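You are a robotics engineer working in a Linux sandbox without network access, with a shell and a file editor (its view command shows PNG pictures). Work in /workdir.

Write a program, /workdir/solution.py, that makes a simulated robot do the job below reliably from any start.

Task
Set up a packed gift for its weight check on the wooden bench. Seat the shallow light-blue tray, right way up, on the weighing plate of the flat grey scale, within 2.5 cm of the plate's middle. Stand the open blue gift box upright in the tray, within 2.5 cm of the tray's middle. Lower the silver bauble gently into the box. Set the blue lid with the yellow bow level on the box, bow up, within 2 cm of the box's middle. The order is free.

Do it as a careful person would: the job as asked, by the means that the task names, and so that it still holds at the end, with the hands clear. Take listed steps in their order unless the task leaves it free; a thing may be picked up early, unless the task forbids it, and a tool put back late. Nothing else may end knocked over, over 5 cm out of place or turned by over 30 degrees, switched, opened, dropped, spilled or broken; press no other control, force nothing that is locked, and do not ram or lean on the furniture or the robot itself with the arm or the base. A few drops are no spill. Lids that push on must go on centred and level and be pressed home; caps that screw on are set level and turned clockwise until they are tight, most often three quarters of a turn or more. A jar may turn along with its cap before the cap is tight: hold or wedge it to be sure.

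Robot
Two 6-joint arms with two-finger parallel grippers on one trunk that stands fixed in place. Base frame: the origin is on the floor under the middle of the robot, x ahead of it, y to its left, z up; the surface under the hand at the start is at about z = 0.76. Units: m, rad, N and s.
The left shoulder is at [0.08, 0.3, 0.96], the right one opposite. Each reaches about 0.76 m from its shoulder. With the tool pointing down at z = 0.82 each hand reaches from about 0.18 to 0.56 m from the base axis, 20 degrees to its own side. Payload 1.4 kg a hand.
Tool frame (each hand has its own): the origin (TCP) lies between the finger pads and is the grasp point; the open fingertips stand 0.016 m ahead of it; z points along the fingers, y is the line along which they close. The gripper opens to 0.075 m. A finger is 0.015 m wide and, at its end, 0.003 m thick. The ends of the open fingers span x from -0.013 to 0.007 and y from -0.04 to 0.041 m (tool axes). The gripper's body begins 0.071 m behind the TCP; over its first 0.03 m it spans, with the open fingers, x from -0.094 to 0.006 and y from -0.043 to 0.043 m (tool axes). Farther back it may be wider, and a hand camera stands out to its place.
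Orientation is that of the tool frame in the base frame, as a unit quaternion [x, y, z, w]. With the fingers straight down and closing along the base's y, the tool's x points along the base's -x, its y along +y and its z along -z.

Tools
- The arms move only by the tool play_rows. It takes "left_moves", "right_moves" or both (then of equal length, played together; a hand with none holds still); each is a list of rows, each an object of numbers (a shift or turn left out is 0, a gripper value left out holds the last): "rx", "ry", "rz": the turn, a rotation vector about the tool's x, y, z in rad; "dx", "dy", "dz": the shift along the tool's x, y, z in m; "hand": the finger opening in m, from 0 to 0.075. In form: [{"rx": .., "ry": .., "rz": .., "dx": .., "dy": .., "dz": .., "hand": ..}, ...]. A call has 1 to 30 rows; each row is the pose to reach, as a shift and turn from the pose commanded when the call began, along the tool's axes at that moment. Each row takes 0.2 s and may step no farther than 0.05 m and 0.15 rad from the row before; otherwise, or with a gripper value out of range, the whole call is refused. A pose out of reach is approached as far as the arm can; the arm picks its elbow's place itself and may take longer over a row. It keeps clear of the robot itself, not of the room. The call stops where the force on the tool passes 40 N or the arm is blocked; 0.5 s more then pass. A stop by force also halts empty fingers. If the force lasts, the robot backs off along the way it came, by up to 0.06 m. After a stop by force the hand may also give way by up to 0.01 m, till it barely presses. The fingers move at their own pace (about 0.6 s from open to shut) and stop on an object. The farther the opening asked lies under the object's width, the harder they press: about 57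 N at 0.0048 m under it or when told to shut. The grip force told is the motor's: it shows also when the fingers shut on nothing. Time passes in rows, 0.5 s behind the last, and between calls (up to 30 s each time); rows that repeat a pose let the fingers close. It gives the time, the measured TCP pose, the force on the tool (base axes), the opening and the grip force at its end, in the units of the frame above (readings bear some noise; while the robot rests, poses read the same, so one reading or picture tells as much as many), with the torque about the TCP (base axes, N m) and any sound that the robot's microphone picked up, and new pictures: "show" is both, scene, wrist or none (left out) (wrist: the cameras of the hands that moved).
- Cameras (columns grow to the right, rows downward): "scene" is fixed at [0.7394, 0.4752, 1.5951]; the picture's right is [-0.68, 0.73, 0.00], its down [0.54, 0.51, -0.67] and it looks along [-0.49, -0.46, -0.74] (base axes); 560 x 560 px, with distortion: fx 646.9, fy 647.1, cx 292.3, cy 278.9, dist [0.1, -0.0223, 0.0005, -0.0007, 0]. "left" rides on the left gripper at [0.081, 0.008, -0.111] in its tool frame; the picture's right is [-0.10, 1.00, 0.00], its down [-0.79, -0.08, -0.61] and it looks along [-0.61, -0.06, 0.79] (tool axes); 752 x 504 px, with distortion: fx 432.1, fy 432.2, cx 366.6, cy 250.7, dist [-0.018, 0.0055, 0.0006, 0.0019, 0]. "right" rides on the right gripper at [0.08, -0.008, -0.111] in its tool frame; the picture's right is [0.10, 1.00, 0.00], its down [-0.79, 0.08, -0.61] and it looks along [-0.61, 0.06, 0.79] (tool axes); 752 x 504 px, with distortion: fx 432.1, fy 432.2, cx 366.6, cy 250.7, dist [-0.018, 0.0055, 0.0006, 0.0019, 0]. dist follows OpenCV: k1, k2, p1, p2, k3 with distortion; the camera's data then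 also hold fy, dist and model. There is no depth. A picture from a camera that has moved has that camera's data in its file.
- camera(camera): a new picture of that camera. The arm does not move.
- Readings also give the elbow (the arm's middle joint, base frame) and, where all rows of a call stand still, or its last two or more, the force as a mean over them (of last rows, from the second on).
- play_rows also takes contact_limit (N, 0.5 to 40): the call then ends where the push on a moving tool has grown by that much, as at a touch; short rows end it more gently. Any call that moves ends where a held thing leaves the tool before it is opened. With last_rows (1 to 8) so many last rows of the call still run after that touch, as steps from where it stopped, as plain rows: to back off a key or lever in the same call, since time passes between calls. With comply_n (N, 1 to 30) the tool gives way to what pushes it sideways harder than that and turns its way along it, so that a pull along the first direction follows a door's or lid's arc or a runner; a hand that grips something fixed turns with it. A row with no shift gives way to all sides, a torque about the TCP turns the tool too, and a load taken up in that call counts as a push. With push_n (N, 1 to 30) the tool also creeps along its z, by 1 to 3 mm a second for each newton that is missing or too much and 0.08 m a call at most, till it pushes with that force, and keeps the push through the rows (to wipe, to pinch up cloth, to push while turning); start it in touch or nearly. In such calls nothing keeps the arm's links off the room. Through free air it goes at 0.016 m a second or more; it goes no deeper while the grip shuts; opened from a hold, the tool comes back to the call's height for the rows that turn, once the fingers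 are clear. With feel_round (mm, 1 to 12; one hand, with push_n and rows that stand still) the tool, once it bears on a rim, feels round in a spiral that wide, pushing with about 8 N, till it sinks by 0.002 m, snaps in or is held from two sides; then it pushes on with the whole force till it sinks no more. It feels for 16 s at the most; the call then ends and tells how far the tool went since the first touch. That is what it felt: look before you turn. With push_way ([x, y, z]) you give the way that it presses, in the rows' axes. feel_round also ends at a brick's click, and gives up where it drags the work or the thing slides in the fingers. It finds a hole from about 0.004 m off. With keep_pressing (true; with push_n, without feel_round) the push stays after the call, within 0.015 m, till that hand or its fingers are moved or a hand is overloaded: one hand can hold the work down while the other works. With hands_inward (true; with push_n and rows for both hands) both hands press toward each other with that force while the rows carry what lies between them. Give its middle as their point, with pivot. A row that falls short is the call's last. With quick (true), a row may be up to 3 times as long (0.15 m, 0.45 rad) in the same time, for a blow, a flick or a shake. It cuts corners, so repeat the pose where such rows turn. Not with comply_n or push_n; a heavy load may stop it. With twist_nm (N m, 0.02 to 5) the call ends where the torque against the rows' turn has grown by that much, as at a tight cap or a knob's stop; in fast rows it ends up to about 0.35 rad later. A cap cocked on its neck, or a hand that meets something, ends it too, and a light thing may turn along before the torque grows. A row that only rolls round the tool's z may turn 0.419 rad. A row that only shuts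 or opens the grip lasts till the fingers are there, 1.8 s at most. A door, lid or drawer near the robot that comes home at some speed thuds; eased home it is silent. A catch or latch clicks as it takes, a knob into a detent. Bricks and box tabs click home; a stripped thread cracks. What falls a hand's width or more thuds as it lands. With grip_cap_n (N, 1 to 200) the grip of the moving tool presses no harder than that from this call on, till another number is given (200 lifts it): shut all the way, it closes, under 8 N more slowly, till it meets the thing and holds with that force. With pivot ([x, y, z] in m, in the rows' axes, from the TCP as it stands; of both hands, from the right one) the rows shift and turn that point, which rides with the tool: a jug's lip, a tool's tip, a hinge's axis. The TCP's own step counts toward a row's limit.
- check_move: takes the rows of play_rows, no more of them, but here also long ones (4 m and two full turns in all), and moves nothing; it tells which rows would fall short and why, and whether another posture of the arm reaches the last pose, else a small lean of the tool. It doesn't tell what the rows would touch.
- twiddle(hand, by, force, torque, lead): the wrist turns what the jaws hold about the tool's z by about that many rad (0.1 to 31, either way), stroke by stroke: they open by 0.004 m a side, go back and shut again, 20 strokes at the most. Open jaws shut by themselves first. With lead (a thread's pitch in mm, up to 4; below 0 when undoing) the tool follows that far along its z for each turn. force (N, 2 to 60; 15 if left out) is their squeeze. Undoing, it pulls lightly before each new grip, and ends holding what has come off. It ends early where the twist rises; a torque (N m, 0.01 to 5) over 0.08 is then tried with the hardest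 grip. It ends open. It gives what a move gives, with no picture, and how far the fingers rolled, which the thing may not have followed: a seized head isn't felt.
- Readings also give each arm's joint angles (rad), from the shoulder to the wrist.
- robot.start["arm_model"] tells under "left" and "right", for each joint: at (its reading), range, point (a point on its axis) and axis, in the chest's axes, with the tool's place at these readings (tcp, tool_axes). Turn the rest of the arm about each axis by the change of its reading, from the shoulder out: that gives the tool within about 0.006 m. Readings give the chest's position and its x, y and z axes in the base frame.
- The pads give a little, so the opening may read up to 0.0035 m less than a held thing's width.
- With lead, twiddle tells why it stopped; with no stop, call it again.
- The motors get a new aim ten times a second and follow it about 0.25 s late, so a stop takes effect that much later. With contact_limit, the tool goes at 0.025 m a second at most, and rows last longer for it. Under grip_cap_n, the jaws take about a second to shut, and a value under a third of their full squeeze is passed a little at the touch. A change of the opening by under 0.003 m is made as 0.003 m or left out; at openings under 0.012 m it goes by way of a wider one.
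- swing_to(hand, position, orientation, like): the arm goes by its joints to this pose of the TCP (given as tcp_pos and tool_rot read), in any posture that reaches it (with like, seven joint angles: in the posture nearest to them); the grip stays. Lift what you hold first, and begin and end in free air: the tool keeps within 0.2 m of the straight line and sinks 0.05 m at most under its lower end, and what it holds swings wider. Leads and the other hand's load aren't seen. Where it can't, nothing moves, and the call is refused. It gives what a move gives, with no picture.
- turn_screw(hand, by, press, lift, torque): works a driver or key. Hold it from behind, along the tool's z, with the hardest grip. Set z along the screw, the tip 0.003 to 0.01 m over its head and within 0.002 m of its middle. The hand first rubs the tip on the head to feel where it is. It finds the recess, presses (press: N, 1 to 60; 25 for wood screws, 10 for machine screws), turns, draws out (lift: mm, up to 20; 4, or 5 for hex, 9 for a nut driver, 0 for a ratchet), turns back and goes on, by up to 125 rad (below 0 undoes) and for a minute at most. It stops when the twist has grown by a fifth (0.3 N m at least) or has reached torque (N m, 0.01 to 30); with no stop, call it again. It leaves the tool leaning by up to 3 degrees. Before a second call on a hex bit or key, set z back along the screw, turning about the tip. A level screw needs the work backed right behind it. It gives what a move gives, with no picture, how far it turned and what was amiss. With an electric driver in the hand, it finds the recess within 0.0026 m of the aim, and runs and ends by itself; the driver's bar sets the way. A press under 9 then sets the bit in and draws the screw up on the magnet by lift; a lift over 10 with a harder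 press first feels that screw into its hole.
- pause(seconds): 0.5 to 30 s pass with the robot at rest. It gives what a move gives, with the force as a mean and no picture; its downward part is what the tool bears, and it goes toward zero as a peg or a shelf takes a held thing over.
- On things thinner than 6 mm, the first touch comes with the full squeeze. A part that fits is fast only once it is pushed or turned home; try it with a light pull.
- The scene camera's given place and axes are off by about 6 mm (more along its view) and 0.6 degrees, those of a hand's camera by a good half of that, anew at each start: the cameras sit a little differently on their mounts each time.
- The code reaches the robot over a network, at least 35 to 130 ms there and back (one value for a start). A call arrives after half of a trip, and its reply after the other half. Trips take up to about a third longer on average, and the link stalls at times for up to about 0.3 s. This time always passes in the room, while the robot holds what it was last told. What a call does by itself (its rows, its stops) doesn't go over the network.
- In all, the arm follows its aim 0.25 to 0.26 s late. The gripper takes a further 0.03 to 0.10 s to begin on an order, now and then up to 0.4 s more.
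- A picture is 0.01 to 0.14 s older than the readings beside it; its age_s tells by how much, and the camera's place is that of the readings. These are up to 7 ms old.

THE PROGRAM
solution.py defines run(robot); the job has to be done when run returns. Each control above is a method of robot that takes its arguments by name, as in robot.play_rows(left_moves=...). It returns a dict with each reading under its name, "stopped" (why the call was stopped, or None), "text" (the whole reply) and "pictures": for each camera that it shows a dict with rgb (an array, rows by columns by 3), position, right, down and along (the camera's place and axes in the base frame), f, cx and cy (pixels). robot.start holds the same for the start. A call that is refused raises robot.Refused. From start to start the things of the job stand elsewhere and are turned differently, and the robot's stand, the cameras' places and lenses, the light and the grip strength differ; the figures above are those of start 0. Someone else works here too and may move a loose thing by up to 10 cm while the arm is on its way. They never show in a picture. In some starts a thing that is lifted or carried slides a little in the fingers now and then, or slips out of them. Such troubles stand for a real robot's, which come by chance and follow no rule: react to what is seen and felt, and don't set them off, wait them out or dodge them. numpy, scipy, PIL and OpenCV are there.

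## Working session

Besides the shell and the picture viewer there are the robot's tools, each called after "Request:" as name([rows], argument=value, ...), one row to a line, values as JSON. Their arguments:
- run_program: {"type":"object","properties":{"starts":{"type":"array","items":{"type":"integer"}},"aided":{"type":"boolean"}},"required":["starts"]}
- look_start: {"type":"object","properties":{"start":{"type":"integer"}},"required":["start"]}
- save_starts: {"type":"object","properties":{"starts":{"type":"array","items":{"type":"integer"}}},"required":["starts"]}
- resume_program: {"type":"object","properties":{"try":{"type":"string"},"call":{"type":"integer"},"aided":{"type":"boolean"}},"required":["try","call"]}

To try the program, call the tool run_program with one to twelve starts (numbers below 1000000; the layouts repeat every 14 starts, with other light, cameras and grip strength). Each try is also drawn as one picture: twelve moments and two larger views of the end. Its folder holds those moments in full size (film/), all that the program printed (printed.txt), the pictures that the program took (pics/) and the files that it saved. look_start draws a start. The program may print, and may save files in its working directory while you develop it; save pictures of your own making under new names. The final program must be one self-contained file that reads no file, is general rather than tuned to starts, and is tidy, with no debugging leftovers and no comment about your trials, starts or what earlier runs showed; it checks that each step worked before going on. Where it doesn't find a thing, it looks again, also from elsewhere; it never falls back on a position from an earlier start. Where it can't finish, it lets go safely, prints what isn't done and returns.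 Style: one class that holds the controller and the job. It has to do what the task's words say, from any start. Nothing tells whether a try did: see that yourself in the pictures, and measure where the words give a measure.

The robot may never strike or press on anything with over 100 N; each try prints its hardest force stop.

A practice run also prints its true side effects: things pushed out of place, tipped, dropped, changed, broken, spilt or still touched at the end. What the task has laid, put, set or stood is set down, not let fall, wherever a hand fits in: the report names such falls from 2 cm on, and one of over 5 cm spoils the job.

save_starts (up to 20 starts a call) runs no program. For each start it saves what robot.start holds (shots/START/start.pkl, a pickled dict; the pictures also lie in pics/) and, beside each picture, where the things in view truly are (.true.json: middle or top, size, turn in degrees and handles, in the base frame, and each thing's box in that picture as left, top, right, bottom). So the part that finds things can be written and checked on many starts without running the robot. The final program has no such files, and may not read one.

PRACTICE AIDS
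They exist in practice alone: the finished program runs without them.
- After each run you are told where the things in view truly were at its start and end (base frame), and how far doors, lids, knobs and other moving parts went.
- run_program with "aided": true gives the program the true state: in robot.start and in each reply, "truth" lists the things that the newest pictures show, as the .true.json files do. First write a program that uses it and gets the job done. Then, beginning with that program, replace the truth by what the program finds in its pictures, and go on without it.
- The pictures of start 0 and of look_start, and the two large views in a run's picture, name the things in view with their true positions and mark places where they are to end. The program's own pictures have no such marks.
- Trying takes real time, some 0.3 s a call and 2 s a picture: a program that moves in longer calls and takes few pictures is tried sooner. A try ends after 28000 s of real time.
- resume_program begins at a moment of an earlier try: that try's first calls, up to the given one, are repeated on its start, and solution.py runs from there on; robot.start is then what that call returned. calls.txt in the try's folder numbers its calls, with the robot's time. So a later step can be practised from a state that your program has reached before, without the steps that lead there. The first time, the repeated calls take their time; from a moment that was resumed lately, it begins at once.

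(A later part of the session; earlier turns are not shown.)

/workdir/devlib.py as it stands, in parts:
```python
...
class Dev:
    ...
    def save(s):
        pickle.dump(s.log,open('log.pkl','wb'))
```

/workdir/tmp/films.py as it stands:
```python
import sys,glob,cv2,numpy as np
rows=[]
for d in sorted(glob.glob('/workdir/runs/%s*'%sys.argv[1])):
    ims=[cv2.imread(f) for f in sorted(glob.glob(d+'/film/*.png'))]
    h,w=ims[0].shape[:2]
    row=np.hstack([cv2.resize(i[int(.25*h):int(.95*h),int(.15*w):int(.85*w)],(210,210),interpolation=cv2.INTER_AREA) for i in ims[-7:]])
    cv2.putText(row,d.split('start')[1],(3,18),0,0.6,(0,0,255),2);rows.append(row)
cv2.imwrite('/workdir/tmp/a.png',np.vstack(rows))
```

View /workdir/tmp/a.png

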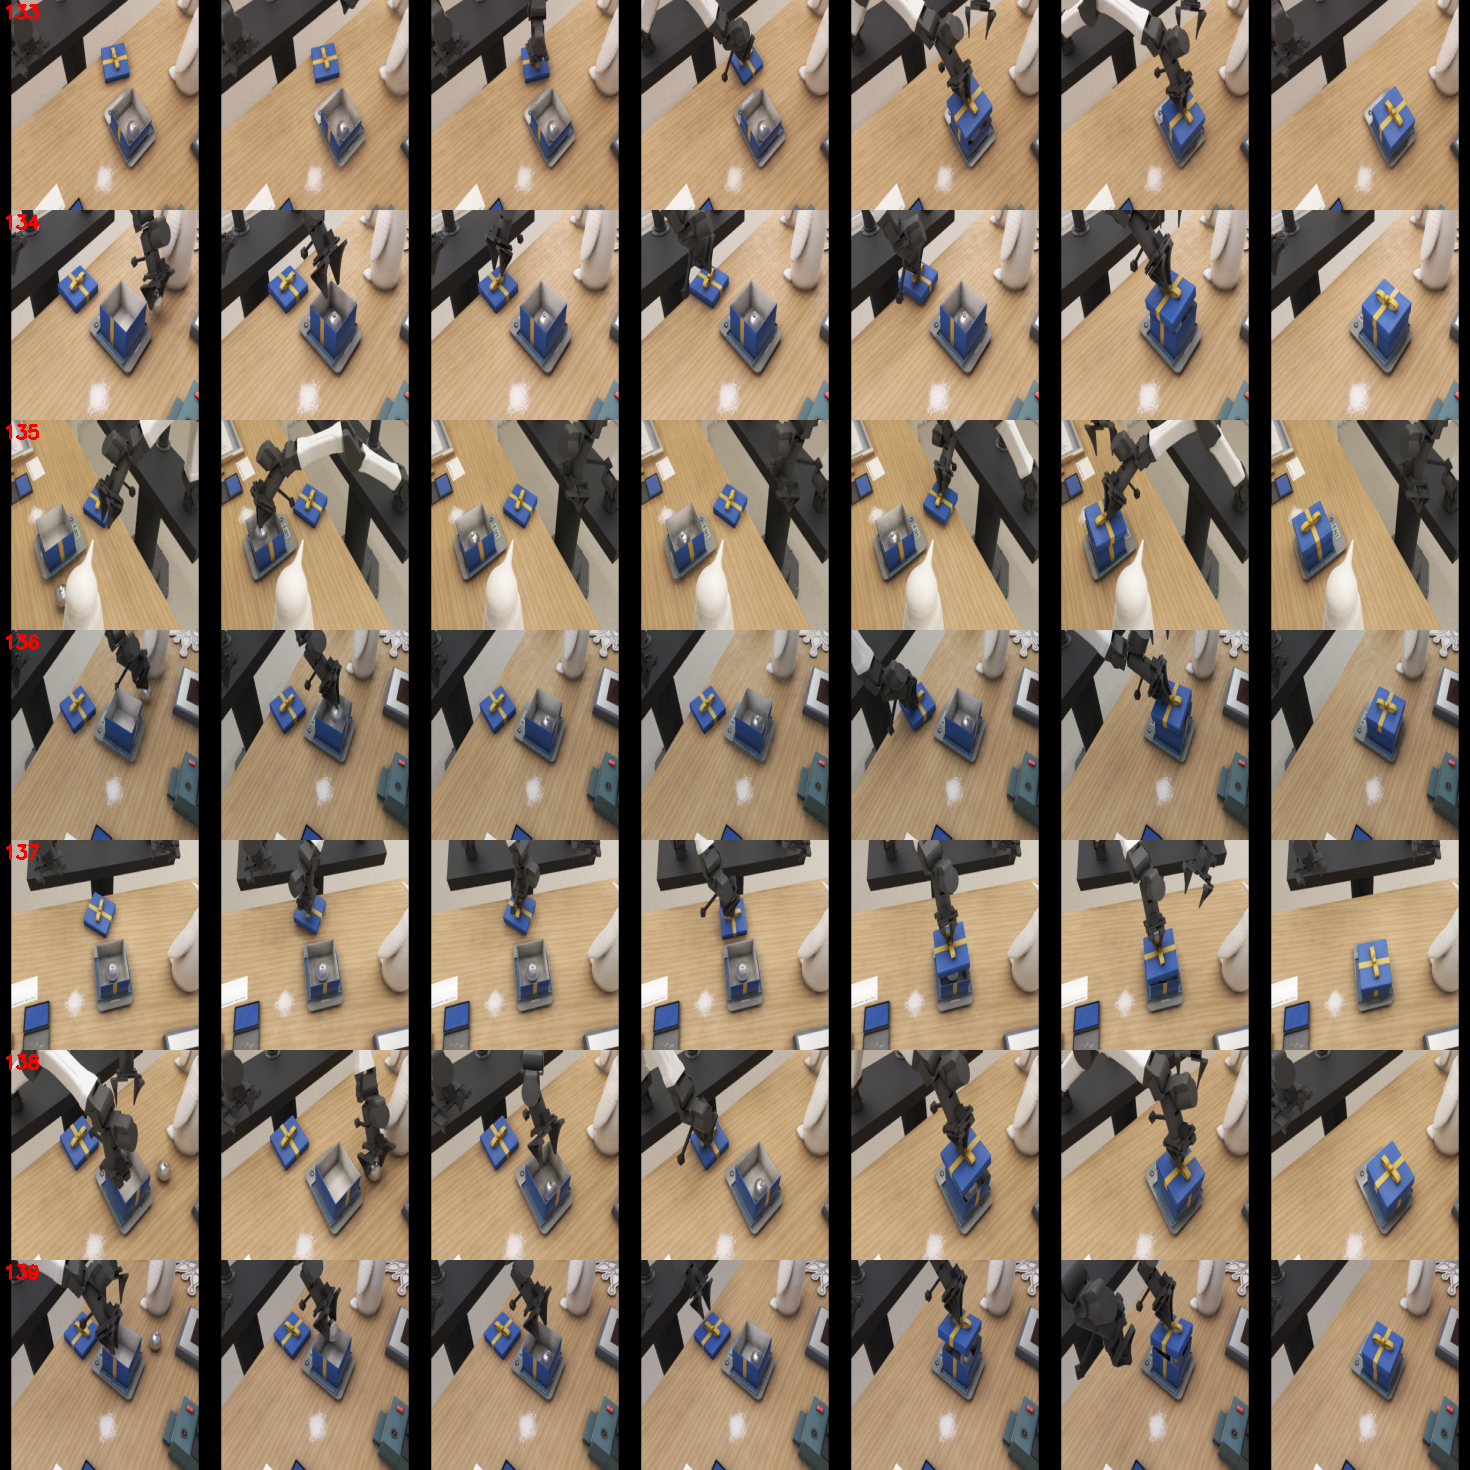

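Request:
run_program(starts=[140,141,142,143,144,145,146])

```text
start 140: the program ran to its end; ended at 426 s after 181 calls; force stops 0; side effects: none; picture: runs/045_start140/film.png
truly, at the start (base frame, m): weighing tray middle [0.324, 0.339, 0.766], turned -90.0 degrees; parcel scale pan top [0.558, 0.03, 0.778], turned -90.0 degrees; gift box middle [0.377, -0.181, 0.808], turned -80.0 degrees; weighing tray floor top [0.324, 0.339, 0.762], turned -90.0 degrees; round bauble middle [0.589, 0.16, 0.797], turned 177.0 degrees; gift box top [0.377, -0.181, 0.764], turned -80.0 degrees; box lid middle [0.291, 0.076, 0.786], turned -81.0 degrees; stock card middle [0.525, -0.4, 0.76], turned -87.0 degrees; tall glitter penguin middle [0.582, 0.401, 0.942], turned -98.0 degrees; ink pad middle [0.65, -0.33, 0.768], turned -90.0 degrees; parcel scale tare button middle [0.454, -0.025, 0.779], slid to -0.0 (shut 0.0, open 0.002); parcel scale middle [0.54, 0.03, 0.769], turned -90.0 degrees; small glitter penguin middle [0.341, 0.68, 0.886], turned -90.0 degrees
truly, at the end (base frame, m): weighing tray middle [0.56, 0.031, 0.784], turned -91.0 degrees; gift box middle [0.562, 0.022, 0.828], turned -91.0 degrees; box lid middle [0.563, 0.022, 0.877], turned 179.0 degrees; tall glitter penguin middle [0.582, 0.401, 0.942], turned -98.0 degrees; stock card middle [0.525, -0.4, 0.76], turned -87.0 degrees; parcel scale tare button middle [0.454, -0.025, 0.779], slid to -0.0 (shut 0.0, open 0.002); parcel scale middle [0.54, 0.03, 0.769], turned -90.0 degrees; top right bench drawer middle [0.47, 0.17, 0.629], slid to 0.0 (shut 0.0, open 0.42); ink pad middle [0.65, -0.33, 0.768], turned -90.0 degrees; small glitter penguin middle [0.341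, 0.68, 0.886], turned -90.0 degrees
truly, parts that move: parcel scale tare button slides from 0 (shut) to 2 (open) mm: -0 at the start, -0 to -0 on the way, -0 at the end; top right bench drawer slides from 0 (shut) to 420 (open) mm: 0 at the start, 0 to 0 on the way, 0 at the end; middle right bench drawer slides from 0 (shut) to 420 (open) mm: 0 at the start, 0 to 0 on the way, 0 at the end; printer switch turns from 9 (shut) to -9 (open) degrees: 9 at the start, 9 to 9 on the way, 9 at the end; turntable switch turns from 9 (shut) to -9 (open) degrees: 9 at the start, 9 to 9 on the way, 9 at the end; print key slides from 0 (shut) to 2 (open) mm: -0 at the start, -0 to -0 on the way, -0 at the end; printer lid turns from 0 (shut) to 100 (open) degrees: -0 at the start, -0 to -0 on the way, -0 at the end
The gift is packed and stands on the scale.

start 141: the program ran to its end; ended at 408 s after 169 calls; force stops 0; side effects: none; picture: runs/045_start141/film.png
truly, at the start (base frame, m): weighing tray middle [0.428, 0.383, 0.766], turned -90.0 degrees; parcel scale pan top [0.608, 0.03, 0.778], turned -90.0 degrees; gift box middle [0.388, -0.212, 0.808], turned -9.0 degrees; weighing tray floor top [0.428, 0.383, 0.762], turned -90.0 degrees; round bauble middle [0.612, 0.198, 0.797], turned -94.0 degrees; gift box top [0.388, -0.212, 0.764], turned -9.0 degrees; box lid middle [0.358, 0.083, 0.786], turned -130.0 degrees; stock card middle [0.575, -0.4, 0.76], turned -87.0 degrees; tall glitter penguin middle [0.632, 0.401, 0.942], turned -98.0 degrees; ink pad middle [0.7, -0.33, 0.768], turned -90.0 degrees; parcel scale tare button middle [0.504, -0.025, 0.779], slid to -0.0 (shut 0.0, open 0.002); parcel scale middle [0.59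, 0.03, 0.769], turned -90.0 degrees
truly, at the end (base frame, m): weighing tray middle [0.618, 0.032, 0.784], turned -90.0 degrees; gift box middle [0.62, 0.033, 0.828], turned 0.0 degrees; box lid middle [0.621, 0.034, 0.877], turned -180.0 degrees; tall glitter penguin middle [0.632, 0.401, 0.942], turned -98.0 degrees; stock card middle [0.575, -0.4, 0.76], turned -87.0 degrees; top right bench drawer middle [0.52, 0.17, 0.629], slid to 0.0 (shut 0.0, open 0.42); parcel scale middle [0.59, 0.03, 0.769], turned -90.0 degrees
truly, parts that move: parcel scale tare button slides from 0 (shut) to 2 (open) mm: -0 at the start, -0 to -0 on the way, -0 at the end; top right bench drawer slides from 0 (shut) to 420 (open) mm: 0 at the start, 0 to 0 on the way, 0 at the end; middle right bench drawer slides from 0 (shut) to 420 (open) mm: 0 at the start, 0 to 0 on the way, 0 at the end; printer switch turns from 9 (shut) to -9 (open) degrees: 9 at the start, 9 to 9 on the way, 9 at the end; print key slides from 0 (shut) to 2 (open) mm: -0 at the start, -0 to -0 on the way, -0 at the end; left cupboard door turns from 0 (shut) to 100 (open) degrees: 0 at the start, 0 to 0 on the way, 0 at the end; turntable switch turns from 9 (shut) to -9 (open) degrees: 9 at the start, 9 to 9 on the way, 9 at the end; printer lid turns from 0 (shut) to 100 (open) degrees: -0 at the start, -0 to -0 on the way, -0 at the end
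The gift is packed and stands on the scale.

start 142: the program ran to its end; ended at 409 s after 171 calls; force stops 0; side effects: none; picture: runs/045_start142/film.png
truly, at the start (base frame, m): weighing tray middle [0.391, 0.268, 0.766], turned -90.0 degrees; parcel scale pan top [0.558, -0.02, 0.778], turned -90.0 degrees; gift box middle [0.4, -0.258, 0.808], turned 16.0 degrees; weighing tray floor top [0.391, 0.268, 0.762], turned -90.0 degrees; round bauble middle [0.571, 0.139, 0.797], turned -27.0 degrees; gift box top [0.4, -0.258, 0.764], turned 16.0 degrees; box lid middle [0.282, -0.024, 0.786], turned 79.0 degrees; stock card middle [0.525, -0.45, 0.76], turned -87.0 degrees; parcel scale tare button middle [0.454, -0.075, 0.779], slid to -0.0 (shut 0.0, open 0.002); ink pad middle [0.65, -0.38, 0.768], turned -90.0 degrees; tall glitter penguin middle [0.582, 0.351, 0.942], turned -98.0 degrees; parcel scale middle [0.54, -0.02, 0.769], turned -90.0 degrees
truly, at the end (base frame, m): weighing tray middle [0.561, -0.018, 0.784], turned -91.0 degrees; gift box middle [0.563, -0.017, 0.828], turned -1.0 degrees; box lid middle [0.563, -0.016, 0.877], turned -1.0 degrees; tall glitter penguin middle [0.582, 0.351, 0.942], turned -98.0 degrees; parcel scale tare button middle [0.454, -0.075, 0.779], slid to -0.0 (shut 0.0, open 0.002); stock card middle [0.525, -0.45, 0.76], turned -87.0 degrees; parcel scale middle [0.54, -0.02, 0.769], turned -90.0 degrees; top right bench drawer middle [0.47, 0.12, 0.629], slid to 0.0 (shut 0.0, open 0.42); ink pad middle [0.65, -0.38, 0.768], turned -90.0 degrees
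truly, parts that move: parcel scale tare button slides from 0 (shut) to 2 (open) mm: -0 at the start, -0 to -0 on the way, -0 at the end; top right bench drawer slides from 0 (shut) to 420 (open) mm: 0 at the start, 0 to 0 on the way, 0 at the end; middle right bench drawer slides from 0 (shut) to 420 (open) mm: 0 at the start, 0 to 0 on the way, 0 at the end; printer switch turns from 9 (shut) to -9 (open) degrees: 9 at the start, 9 to 9 on the way, 9 at the end; print key slides from 0 (shut) to 2 (open) mm: -0 at the start, -0 to -0 on the way, -0 at the end; turntable switch turns from 9 (shut) to -9 (open) degrees: 9 at the start, 9 to 9 on the way, 9 at the end; printer lid turns from 0 (shut) to 100 (open) degrees: -0 at the start, -0 to -0 on the way, -0 at the end
The gift is packed and stands on the scale.

start 143: the program ran to its end; ended at 510 s after 229 calls; force stops 0; side effects: none; picture: runs/045_start143/film.png
truly, at the start (base frame, m): weighing tray middle [0.329, 0.24, 0.766], turned -90.0 degrees; parcel scale pan top [0.608, -0.02, 0.778], turned -90.0 degrees; gift box middle [0.453, -0.264, 0.808], turned 80.0 degrees; weighing tray floor top [0.329, 0.24, 0.762], turned -90.0 degrees; round bauble middle [0.63, 0.174, 0.797], turned 3.0 degrees; gift box top [0.453, -0.264, 0.764], turned 80.0 degrees; box lid middle [0.38, -0.012, 0.786], turned -82.0 degrees; tall glitter penguin middle [0.632, 0.351, 0.942], turned -98.0 degrees; stock card middle [0.575, -0.45, 0.76], turned -87.0 degrees; parcel scale tare button middle [0.504, -0.075, 0.779], slid to -0.0 (shut 0.0, open 0.002); ink pad middle [0.7, -0.38, 0.768], turned -90.0 degrees; small glitter penguin middle [0.391, 0.63, 0.886], turned -90.0 degrees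; parcel scale middle [0.59, -0.02, 0.769], turned -90.0 degrees; rubber stamp middle [0.72, -0.495, 0.799], turned 0.0 degrees
truly, at the end (base frame, m): weighing tray middle [0.605, -0.017, 0.784], turned -90.0 degrees; gift box middle [0.607, -0.014, 0.828], turned 90.0 degrees; box lid middle [0.607, -0.013, 0.877], turned -180.0 degrees; parcel scale tare button middle [0.504, -0.075, 0.779], slid to -0.0 (shut 0.0, open 0.002); tall glitter penguin middle [0.632, 0.351, 0.942], turned -98.0 degrees; small glitter penguin middle [0.391, 0.63, 0.886], turned -90.0 degrees; stock card middle [0.575, -0.45, 0.76], turned -87.0 degrees
truly, parts that move: parcel scale tare button slides from 0 (shut) to 2 (open) mm: -0 at the start, -0 to -0 on the way, -0 at the end; top right bench drawer slides from 0 (shut) to 420 (open) mm: 0 at the start, 0 to 0 on the way, 0 at the end; middle right bench drawer slides from 0 (shut) to 420 (open) mm: 0 at the start, 0 to 0 on the way, 0 at the end; printer switch turns from 9 (shut) to -9 (open) degrees: 9 at the start, 9 to 9 on the way, 9 at the end; turntable switch turns from 9 (shut) to -9 (open) degrees: 9 at the start, 9 to 9 on the way, 9 at the end; print key slides from 0 (shut) to 2 (open) mm: -0 at the start, -0 to -0 on the way, -0 at the end; printer lid turns from 0 (shut) to 100 (open) degrees: -0 at the start, -0 to -0 on the way, -0 at the end; price checker switch turns from 9 (shut) to -9 (open) degrees: 9 at the start, 9 to 9 on the way, 9 at the end
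Trouble: the right arm did not finish its move (stopped in row 16 (right hand): the held thing left the tool; the commanded pose is now the measured one).
The gift is packed and stands on the scale.

start 144: the program ran to its end; ended at 439 s after 193 calls; force stops 0; side effects: none; picture: runs/045_start144/film.png
truly, at the start (base frame, m): weighing tray middle [0.504, 0.295, 0.766], turned -90.0 degrees; parcel scale pan top [0.658, -0.02, 0.778], turned -90.0 degrees; gift box middle [0.556, -0.221, 0.808], turned 19.0 degrees; weighing tray floor top [0.504, 0.295, 0.762], turned -90.0 degrees; round bauble middle [0.711, 0.164, 0.797], turned 55.0 degrees; gift box top [0.556, -0.221, 0.764], turned 19.0 degrees; box lid middle [0.421, 0.087, 0.786], turned -3.0 degrees; parcel scale tare button middle [0.554, -0.075, 0.779], slid to -0.0 (shut 0.0, open 0.002); tall glitter penguin middle [0.682, 0.351, 0.942], turned -98.0 degrees; stock card middle [0.625, -0.45, 0.76], turned -87.0 degrees; small glitter penguin middle [0.441, 0.63, 0.886], turned -90.0 degrees; ink pad middle [0.75, -0.38, 0.768], turned -90.0 degrees; parcel scale middle [0.64, -0.02, 0.769], turned -90.0 degrees
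truly, at the end (base frame, m): weighing tray middle [0.664, -0.019, 0.784], turned -91.0 degrees; gift box middle [0.666, -0.017, 0.828], turned -1.0 degrees; box lid middle [0.666, -0.016, 0.877], turned -1.0 degrees; parcel scale tare button middle [0.554, -0.075, 0.779], slid to -0.0 (shut 0.0, open 0.002); small glitter penguin middle [0.441, 0.63, 0.886], turned -90.0 degrees; tall glitter penguin middle [0.682, 0.351, 0.942], turned -98.0 degrees
truly, parts that move: parcel scale tare button slides from 0 (shut) to 2 (open) mm: -0 at the start, -0 to -0 on the way, -0 at the end; top right bench drawer slides from 0 (shut) to 420 (open) mm: 0 at the start, 0 to 0 on the way, 0 at the end; second left bench drawer slides from 0 (shut) to 420 (open) mm: 0 at the start, 0 to 0 on the way, 0 at the end; middle right bench drawer slides from 0 (shut) to 420 (open) mm: 0 at the start, 0 to 0 on the way, 0 at the end; printer switch turns from 9 (shut) to -9 (open) degrees: 9 at the start, 9 to 9 on the way, 9 at the end; print key slides from 0 (shut) to 2 (open) mm: -0 at the start, -0 to -0 on the way, -0 at the end; turntable switch turns from 9 (shut) to -9 (open) degrees: 9 at the start, 9 to 9 on the way, 9 at the end; printer lid turns from 0 (shut) to 100 (open) degrees: -0 at the start, -0 to -0 on the way, -0 at the end
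The gift is packed and stands on the scale.

start 145: the program ran to its end; ended at 479 s after 203 calls; force stops 0; side effects: none; picture: runs/045_start145/film.png
truly, at the start (base frame, m): weighing tray middle [0.377, 0.213, 0.766], turned -90.0 degrees; parcel scale pan top [0.658, 0.03, 0.778], turned -90.0 degrees; gift box middle [0.511, -0.213, 0.808], turned 80.0 degrees; weighing tray floor top [0.377, 0.213, 0.762], turned -90.0 degrees; round bauble middle [0.661, 0.183, 0.797], turned 105.0 degrees; gift box top [0.511, -0.213, 0.764], turned 80.0 degrees; box lid middle [0.418, 0.032, 0.786], turned 173.0 degrees; stock card middle [0.625, -0.4, 0.76], turned -87.0 degrees; tall glitter penguin middle [0.682, 0.401, 0.942], turned -98.0 degrees; parcel scale tare button middle [0.554, -0.025, 0.779], slid to -0.0 (shut 0.0, open 0.002); ink pad middle [0.75, -0.33, 0.768], turned -90.0 degrees; parcel scale middle [0.64, 0.03, 0.769], turned -90.0 degrees
truly, at the end (base frame, m): weighing tray middle [0.665, 0.026, 0.784], turned -90.0 degrees; gift box middle [0.667, 0.018, 0.828], turned 90.0 degrees; box lid middle [0.667, 0.018, 0.877], turned -180.0 degrees; parcel scale tare button middle [0.554, -0.025, 0.779], slid to -0.0 (shut 0.0, open 0.002); stock card middle [0.625, -0.4, 0.76], turned -87.0 degrees; tall glitter penguin middle [0.682, 0.401, 0.942], turned -98.0 degrees
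truly, parts that move: parcel scale tare button slides from 0 (shut) to 2 (open) mm: -0 at the start, -0 to -0 on the way, -0 at the end; top right bench drawer slides from 0 (shut) to 420 (open) mm: 0 at the start, 0 to 0 on the way, 0 at the end; middle right bench drawer slides from 0 (shut) to 420 (open) mm: 0 at the start, 0 to 0 on the way, 0 at the end; printer switch turns from 9 (shut) to -9 (open) degrees: 9 at the start, 9 to 9 on the way, 9 at the end; print key slides from 0 (shut) to 2 (open) mm: -0 at the start, -0 to -0 on the way, -0 at the end; printer lid turns from 0 (shut) to 100 (open) degrees: -0 at the start, -0 to -0 on the way, -0 at the end; turntable switch turns from 9 (shut) to -9 (open) degrees: 9 at the start, 9 to 9 on the way, 9 at the end
The gift is packed and stands on the scale.

start 146: the program ran to its end; ended at 524 s after 234 calls; force stops 0; side effects: none; picture: runs/045_start146/film.png
truly, at the start (base frame, m): weighing tray middle [0.348, 0.265, 0.766], turned -90.0 degrees; parcel scale pan top [0.608, 0.03, 0.778], turned -90.0 degrees; gift box middle [0.443, -0.262, 0.808], turned -68.0 degrees; weighing tray floor top [0.348, 0.265, 0.762], turned -90.0 degrees; round bauble middle [0.527, 0.162, 0.797], turned -180.0 degrees; gift box top [0.443, -0.262, 0.764], turned -68.0 degrees; box lid middle [0.367, -0.065, 0.786], turned -168.0 degrees; stock card middle [0.575, -0.4, 0.76], turned -87.0 degrees; tall glitter penguin middle [0.632, 0.401, 0.942], turned -98.0 degrees; ink pad middle [0.7, -0.33, 0.768], turned -90.0 degrees; parcel scale tare button middle [0.504, -0.025, 0.779], slid to -0.0 (shut 0.0, open 0.002); parcel scale middle [0.59, 0.03, 0.769], turned -90.0 degrees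; rubber stamp middle [0.72, -0.445, 0.799], turned 0.0 degrees
truly, at the end (base frame, m): weighing tray middle [0.617, 0.033, 0.784], turned -91.0 degrees; gift box middle [0.619, 0.025, 0.828], turned -91.0 degrees; box lid middle [0.619, 0.025, 0.877], turned 179.0 degrees; tall glitter penguin middle [0.632, 0.401, 0.942], turned -98.0 degrees; stock card middle [0.575, -0.4, 0.76], turned -87.0 degrees; top right bench drawer middle [0.52, 0.17, 0.629], slid to 0.0 (shut 0.0, open 0.42); parcel scale middle [0.59, 0.03, 0.769], turned -90.0 degrees
truly, parts that move: parcel scale tare button slides from 0 (shut) to 2 (open) mm: -0 at the start, -0 to -0 on the way, -0 at the end; top right bench drawer slides from 0 (shut) to 420 (open) mm: 0 at the start, 0 to 0 on the way, 0 at the end; middle right bench drawer slides from 0 (shut) to 420 (open) mm: 0 at the start, 0 to 0 on the way, 0 at the end; printer switch turns from 9 (shut) to -9 (open) degrees: 9 at the start, 9 to 9 on the way, 9 at the end; print key slides from 0 (shut) to 2 (open) mm: -0 at the start, -0 to -0 on the way, -0 at the end; turntable switch turns from 9 (shut) to -9 (open) degrees: 9 at the start, 9 to 9 on the way, 9 at the end; printer lid turns from 0 (shut) to 100 (open) degrees: -0 at the start, -0 to -0 on the way, -0 at the end; left cupboard door turns from 0 (shut) to 100 (open) degrees: 0 at the start, 0 to 0 on the way, 0 at the end
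Trouble: the left arm did not finish its move (stopped in row 11 (left hand): the held thing left the tool; the commanded pose is now the measured one).
The gift is packed and stands on the scale.
```

```bash
cd /workdir && cmp solution.py tmp/final_v2.py && echo same && wc -l solution.py && python3 tmp/films.py 045 && ls runs | tail -20 && for s in 143 146; do echo == $s; cat runs/045_start$s/printed.txt; done
```

```text
same
1807 solution.py
040_start5
040_start6
041_start10
041_start4
042_start10
043_start10
044_start133
044_start134
044_start135
044_start136
044_start137
044_start138
044_start139
045_start140
045_start141
045_start142
045_start143
045_start144
045_start145
045_start146
== 143
Trouble: the right arm did not finish its move (stopped in row 16 (right hand): the held thing left the tool; the commanded pose is now the measured one).
The gift is packed and stands on the scale.
== 146
Trouble: the left arm did not finish its move (stopped in row 11 (left hand): the held thing left the tool; the commanded pose is now the measured one).
The gift is packed and stands on the scale.
```

View /workdir/runs/045_start143/film.png

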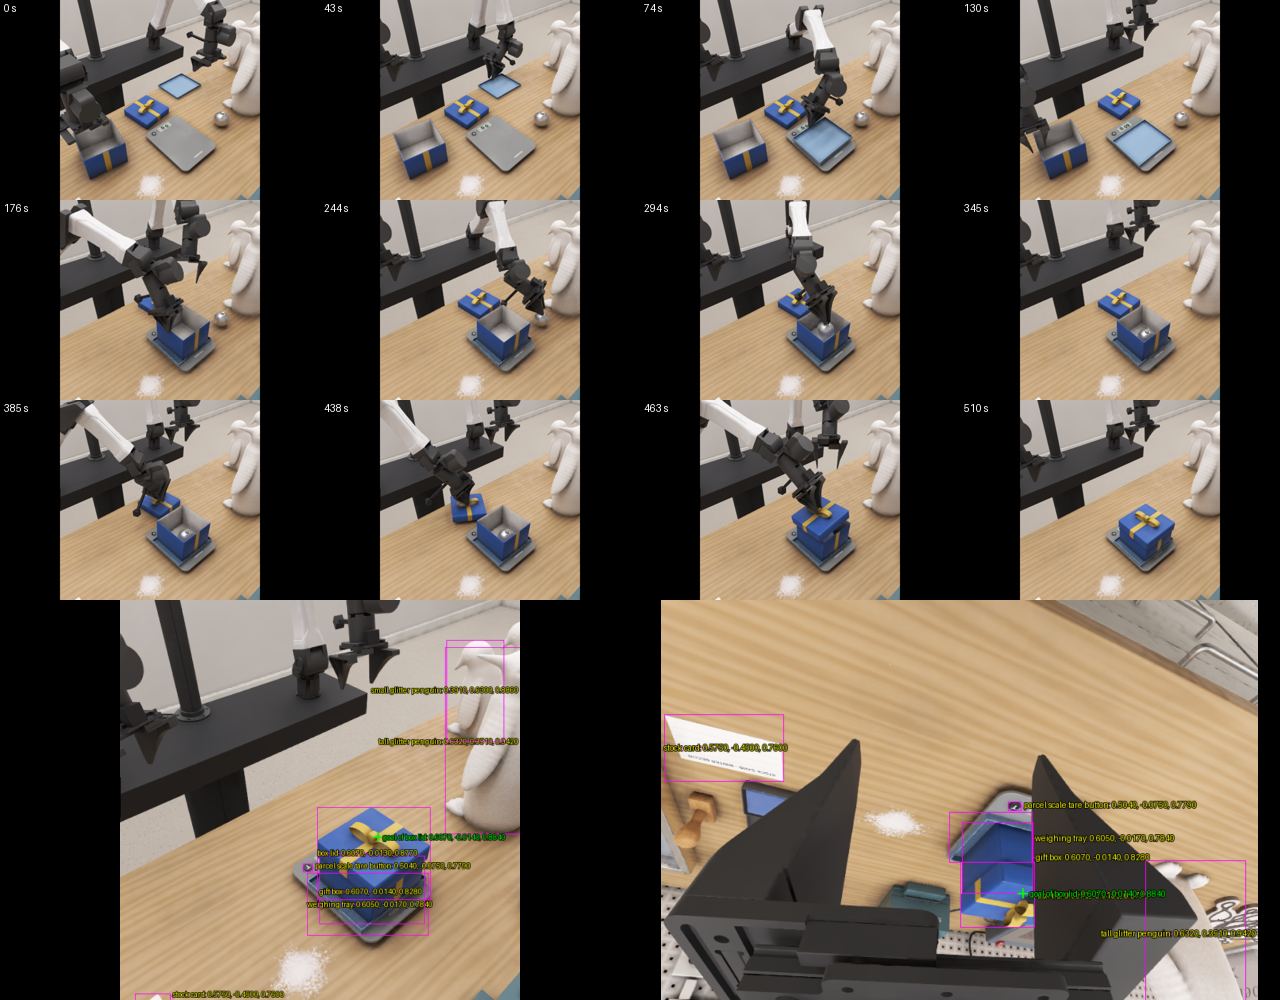

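View /workdir/runs/045_start146/film.png

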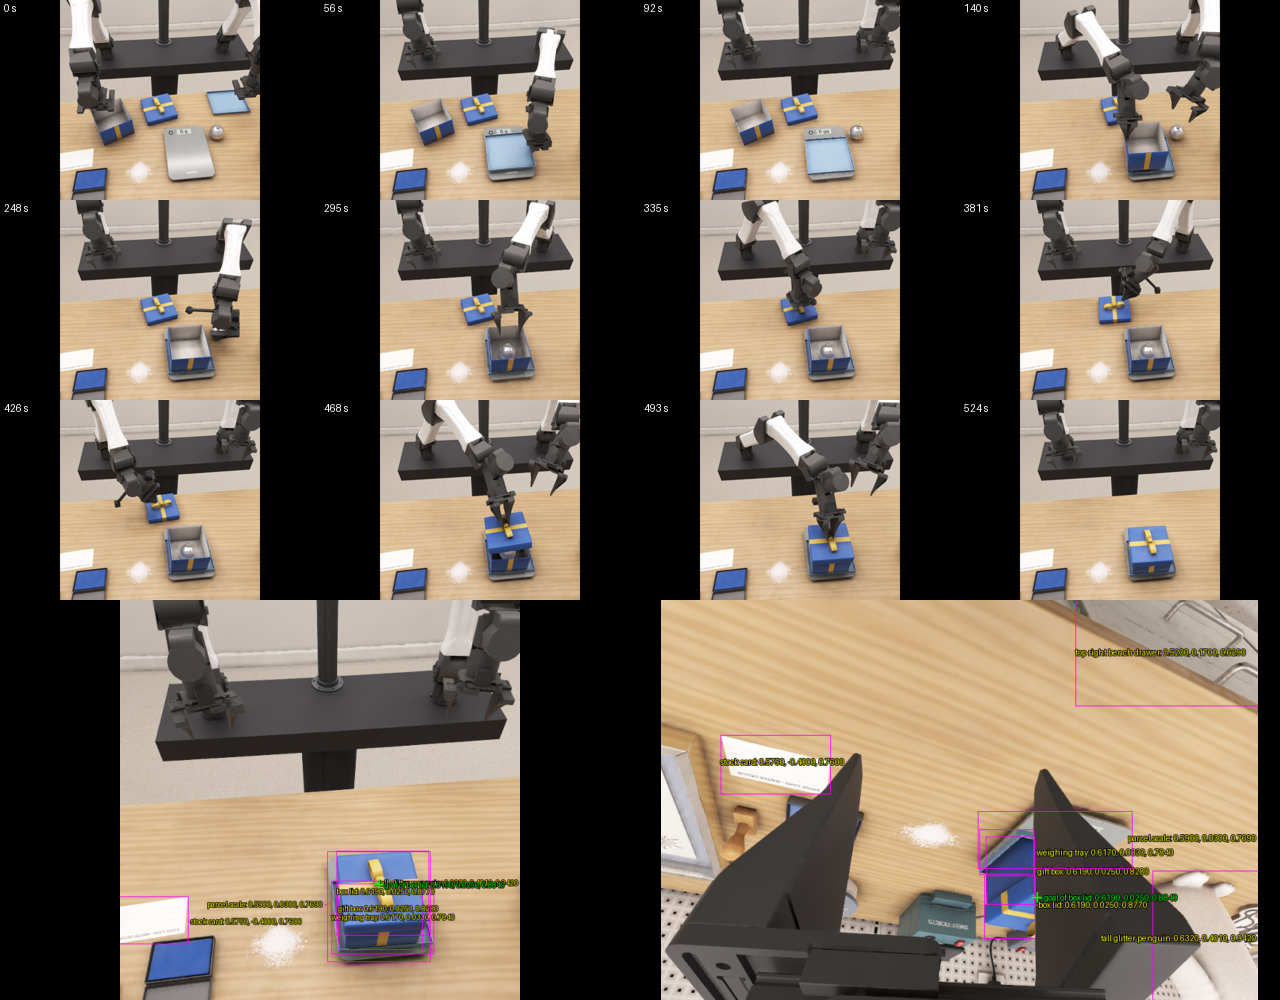

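```bash
cd /workdir && for r in 044_start134 045_start143 045_start146; do echo == $r; ls runs/$r; grep -n -i -E "left the tool|thud|sound" -B3 -A2 runs/$r/calls.txt | cut -c1-260 | head -40; done; head -5 runs/045_start143/calls.txt | cut -c1-300
```

```text
== 044_start134
calls.txt
film
film.png
pics
printed.txt
solution.py
== 045_start143
calls.txt
film
film.png
pics
printed.txt
solution.py
== 045_start146
calls.txt
film
film.png
pics
printed.txt
solution.py
1 12.5 s play_rows
2 14.5 s play_rows
3 19.3 s play_rows
4 19.4 s camera
5 19.8 s camera
```

View /workdir/tmp/a.png

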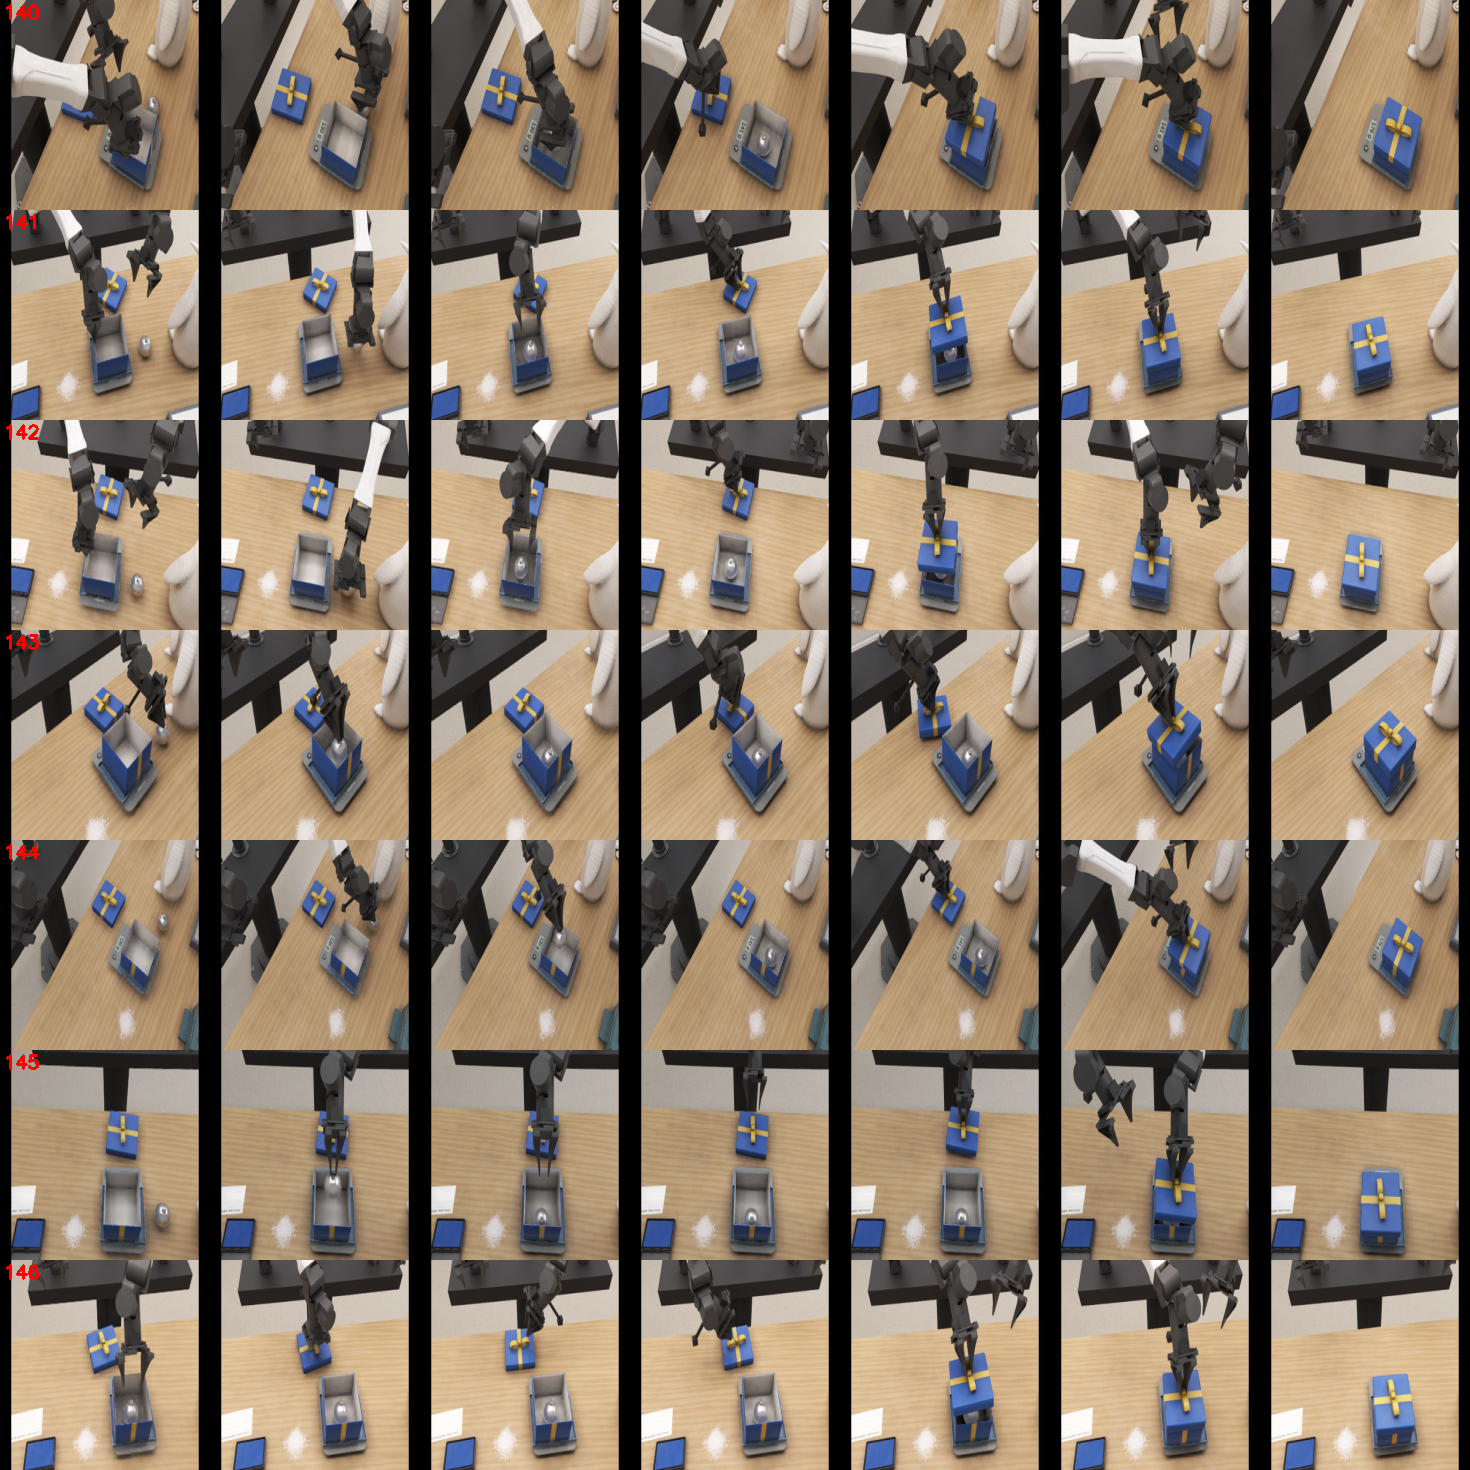

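```bash
cd /workdir && cat > tmp/scenes.py <<'E'
import sys,glob,os
from PIL import Image, ImageDraw
for r,out in (("045_start143","tmp/s143.png"),("045_start146","tmp/s146.png")):
    fs=sorted(glob.glob(f"runs/{r}/pics/*scene.png"))
    n=len(fs); W=8; s=200
    im=Image.new("RGB",(W*s,((n+W-1)//W)*s))
    for i,f in enumerate(fs):
        t=Image.open(f).convert("RGB").resize((s,s)); ImageDraw.Draw(t).text((2,2),os.path.basename(f),fill=(255,0,0)); im.paste(t,((i%W)*s,(i//W)*s))
    im.save(out); print(r,n)
E
python3 tmp/scenes.py; for r in 045_start143 045_start146; do echo == $r; awk '{printf "%s:%s:%s ", $1,$2,substr($4,1,4)}' runs/$r/calls.txt; echo; done
```

```text
045_start143 51
045_start146 55
== 045_start143
1:12.5:play 2:14.5:play 3:19.3:play 4:19.4:came 5:19.8:came 6:20.5:came 7:28.5:play 8:32.5:play 9:32.5:came 10:33.0:came 11:36.9:play 12:37.0:came 13:37.5:came 14:41.2:play 15:43.0:play 16:43.1:came 17:43.5:came 18:47.2:play 19:49.6:play 20:49.7:came 21:50.0:came 22:57.6:play 23:63.4:play 24:63.4:came 25:64.0:came 26:67.2:play 27:67.3:came 28:67.8:came 29:71.3:play 30:73.5:play 31:73.5:came 32:73.9:came 33:77.1:play 34:79.4:play 35:81.5:play 36:81.6:came 37:82.0:came 38:88.1:play 39:93.4:play 40:93.5:came 41:94.3:came 42:95.2:came 43:112.2:play 44:112.2:came 45:112.8:came 46:116.5:play 47:118.5:play 48:118.6:came 49:119.0:came 50:123.1:play 51:123.2:came 52:123.7:came 53:126.7:play 54:128.5:play 55:130.2:play 56:130.3:came 57:130.6:came 58:134.8:play 59:137.2:play 60:137.2:came 61:137.9:came 62:142.9:play 63:146.8:play 64:146.9:came 65:147.9:came 66:155.6:play 67:155.7:came 68:156.2:came 69:159.2:play 70:161.2:play 71:161.3:came 72:161.9:came 73:165.0:play 74:165.1:came 75:165.9:came 76:170.1:play 77:172.1:play 78:176.1:play 79:179.9:play 80:180.0:came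 81:180.5:came 82:183.3:play 83:184.7:play 84:187.3:play 85:187.4:came 86:188.0:came 87:195.5:play 88:200.6:play 89:205.4:play 90:205.5:came 91:205.7:came 92:206.3:came 93:220.8:play 94:225.7:play 95:225.8:came 96:226.0:came 97:229.8:play 98:229.8:came 99:230.1:came 100:232.8:play 101:235.0:play 102:237.3:play 103:239.7:play 104:241.8:play 105:244.2:play 106:247.1:play 107:249.7:play 108:251.9:play 109:254.2:play 110:256.6:play 111:256.7:came 112:256.9:came 113:259.8:play 114:261.5:play 115:263.7:play 116:263.8:came 117:264.0:came 118:268.9:play 119:270.6:play 120:273.1:play 121:273.1:came 122:273.4:came 123:283.8:play 124:283.8:came 125:284.1:came 126:286.7:play 127:288.7:play 128:288.8:came 129:289.0:came 130:294.3:play 131:294.4:came 132:294.6:came 133:300.2:play 134:301.6:play 135:304.3:play 136:308.7:play 137:308.8:came 138:309.4:came 139:315.4:play 140:320.6:play 141:320.6:came 142:321.2:came 143:322.5:came 144:325.0:came 145:331.1:play 146:335.5:play 147:335.6:came 148:340.6:play 149:344.9:play 150:350.5:play 151:355.3:play 152:355.3:came 153:355.9:came 154:359.0:play 155:360.9:play 156:362.9:play 157:363.0:came 158:363.6:came 159:366.4:play 160:368.4:play 161:370.8:play 162:372.6:play 163:374.4:play 164:376.2:play 165:378.0:play 166:378.0:came 167:378.6:came 168:381.4:play 169:383.4:play 170:385.2:play 171:385.3:came 172:385.8:came 173:389.8:play 174:392.2:play 175:392.2:came 176:392.8:came 177:397.8:play 178:399.1:play 179:401.8:play 180:405.6:play 181:409.4:play 182:409.5:came 183:410.0:came 184:411.4:came 185:416.2:play 186:419.9:play 187:419.9:came 188:420.4:came 189:424.1:play 190:424.1:came 191:424.6:came 192:428.7:play 193:430.7:play 194:430.8:came 195:431.3:came 196:435.4:play 197:437.8:play 198:437.9:came 199:438.4:came 200:443.9:play 201:447.7:play 202:447.8:came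 203:448.3:came 204:455.3:play 205:455.3:came 206:455.8:came 207:458.9:play 208:459.0:came 209:460.0:came 210:463.0:play 211:463.1:came 212:464.0:came 213:467.6:play 214:470.6:play 215:475.6:play 216:480.6:play 217:480.6:came 218:481.7:came 219:485.1:play 220:486.5:play 221:489.1:play 222:489.2:came 223:490.2:came 224:497.0:play 225:502.6:play 226:507.8:play 227:507.9:came 228:508.7:came 229:510.3:came 
== 045_start146
1:13.5:play 2:15.3:play 3:20.1:play 4:20.2:came 5:20.5:came 6:20.9:came 7:29.6:play 8:29.6:came 9:30.1:came 10:33.4:play 11:33.5:came 12:34.0:came 13:36.7:play 14:38.5:play 15:38.6:came 16:39.0:came 17:41.9:play 18:44.3:play 19:44.4:came 20:44.6:came 21:51.0:play 22:56.4:play 23:56.4:came 24:57.1:came 25:59.8:play 26:62.0:play 27:64.2:play 28:64.2:came 29:64.9:came 30:67.9:play 31:68.0:came 32:68.7:came 33:71.9:play 34:74.0:play 35:76.4:play 36:77.8:play 37:80.0:play 38:80.0:came 39:80.8:came 40:87.0:play 41:92.2:play 42:92.2:came 43:92.7:came 44:93.7:came 45:102.9:play 46:102.9:came 47:103.2:came 48:107.3:play 49:107.3:came 50:107.6:came 51:111.7:play 52:113.5:play 53:113.5:came 54:113.8:came 55:118.2:play 56:120.5:play 57:120.6:came 58:121.2:came 59:127.1:play 60:131.3:play 61:131.3:came 62:132.2:came 63:136.9:play 64:140.4:play 65:140.5:came 66:140.8:came 67:143.5:play 68:145.4:play 69:145.5:came 70:146.1:came 71:148.6:play 72:150.6:play 73:150.6:came 74:151.1:came 75:153.3:play 76:155.1:play 77:156.8:play 78:156.9:came 79:157.4:came 80:160.7:play 81:162.9:play 82:167.1:play 83:171.0:play 84:171.1:came 85:171.4:came 86:173.5:play 87:174.9:play 88:177.7:play 89:177.7:came 90:177.9:came 91:182.1:play 92:185.6:play 93:191.1:play 94:196.3:play 95:196.3:came 96:196.6:came 97:197.3:came 98:229.5:play 99:234.8:play 100:234.9:came 101:235.4:came 102:239.7:play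 103:241.7:play 104:241.7:came 105:242.2:came 106:246.0:play 107:247.7:play 108:247.8:came 109:248.2:came 110:252.1:play 111:253.9:play 112:256.3:play 113:256.3:came 114:256.8:came 115:269.5:play 116:273.7:play 117:273.7:came 118:274.0:came 119:274.8:came 120:275.1:came 121:280.1:play 122:280.1:came 123:280.6:came 124:286.4:play 125:287.8:play 126:290.6:play 127:295.2:play 128:295.2:came 129:295.5:came 130:301.5:play 131:306.4:play 132:306.5:came 133:307.0:came 134:307.4:came 135:308.6:came 136:309.3:came 137:309.8:came 138:324.6:play 139:324.6:came 140:325.2:came 141:328.6:play 142:328.6:came 143:329.2:came 144:333.2:play 145:335.0:play 146:335.0:came 147:335.6:came 148:340.2:play 149:342.6:play 150:342.6:came 151:343.2:came 152:349.2:play 153:353.0:play 154:357.2:play 155:358.5:play 156:361.1:play 157:365.3:play 158:369.1:play 159:369.1:came 160:369.6:came 161:370.1:came 162:376.0:play 163:380.6:play 164:380.6:came 165:381.1:came 166:384.2:play 167:384.3:came 168:384.8:came 169:387.1:play 170:387.1:came 171:387.6:came 172:390.3:play 173:390.4:came 174:390.9:came 175:394.6:play 176:396.9:play 177:397.0:came 178:397.4:came 179:401.7:play 180:403.1:play 181:405.6:play 182:410.1:play 183:414.3:play 184:414.3:came 185:414.9:came 186:415.4:came 187:421.3:play 188:425.6:play 189:425.8:came 190:426.3:came 191:429.7:play 192:431.5:play 193:431.5:came 194:432.0:came 195:435.6:play 196:435.7:came 197:436.2:came 198:440.6:play 199:443.0:play 200:443.1:came 201:443.6:came 202:450.2:play 203:455.2:play 204:455.2:came 205:455.8:came 206:462.4:play 207:462.5:came 208:463.0:came 209:465.7:play 210:467.5:play 211:467.5:came 212:468.5:came 213:471.6:play 214:473.5:play 215:475.5:play 216:475.6:came 217:476.5:came 218:479.8:play 219:482.8:play 220:487.9:play 221:493.1:play 222:493.1:came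 223:494.8:came 224:498.2:play 225:499.5:play 226:502.1:play 227:502.2:came 228:503.7:came 229:510.0:play 230:515.7:play 231:521.2:play 232:521.3:came 233:522.8:came 234:524.2:came 
```

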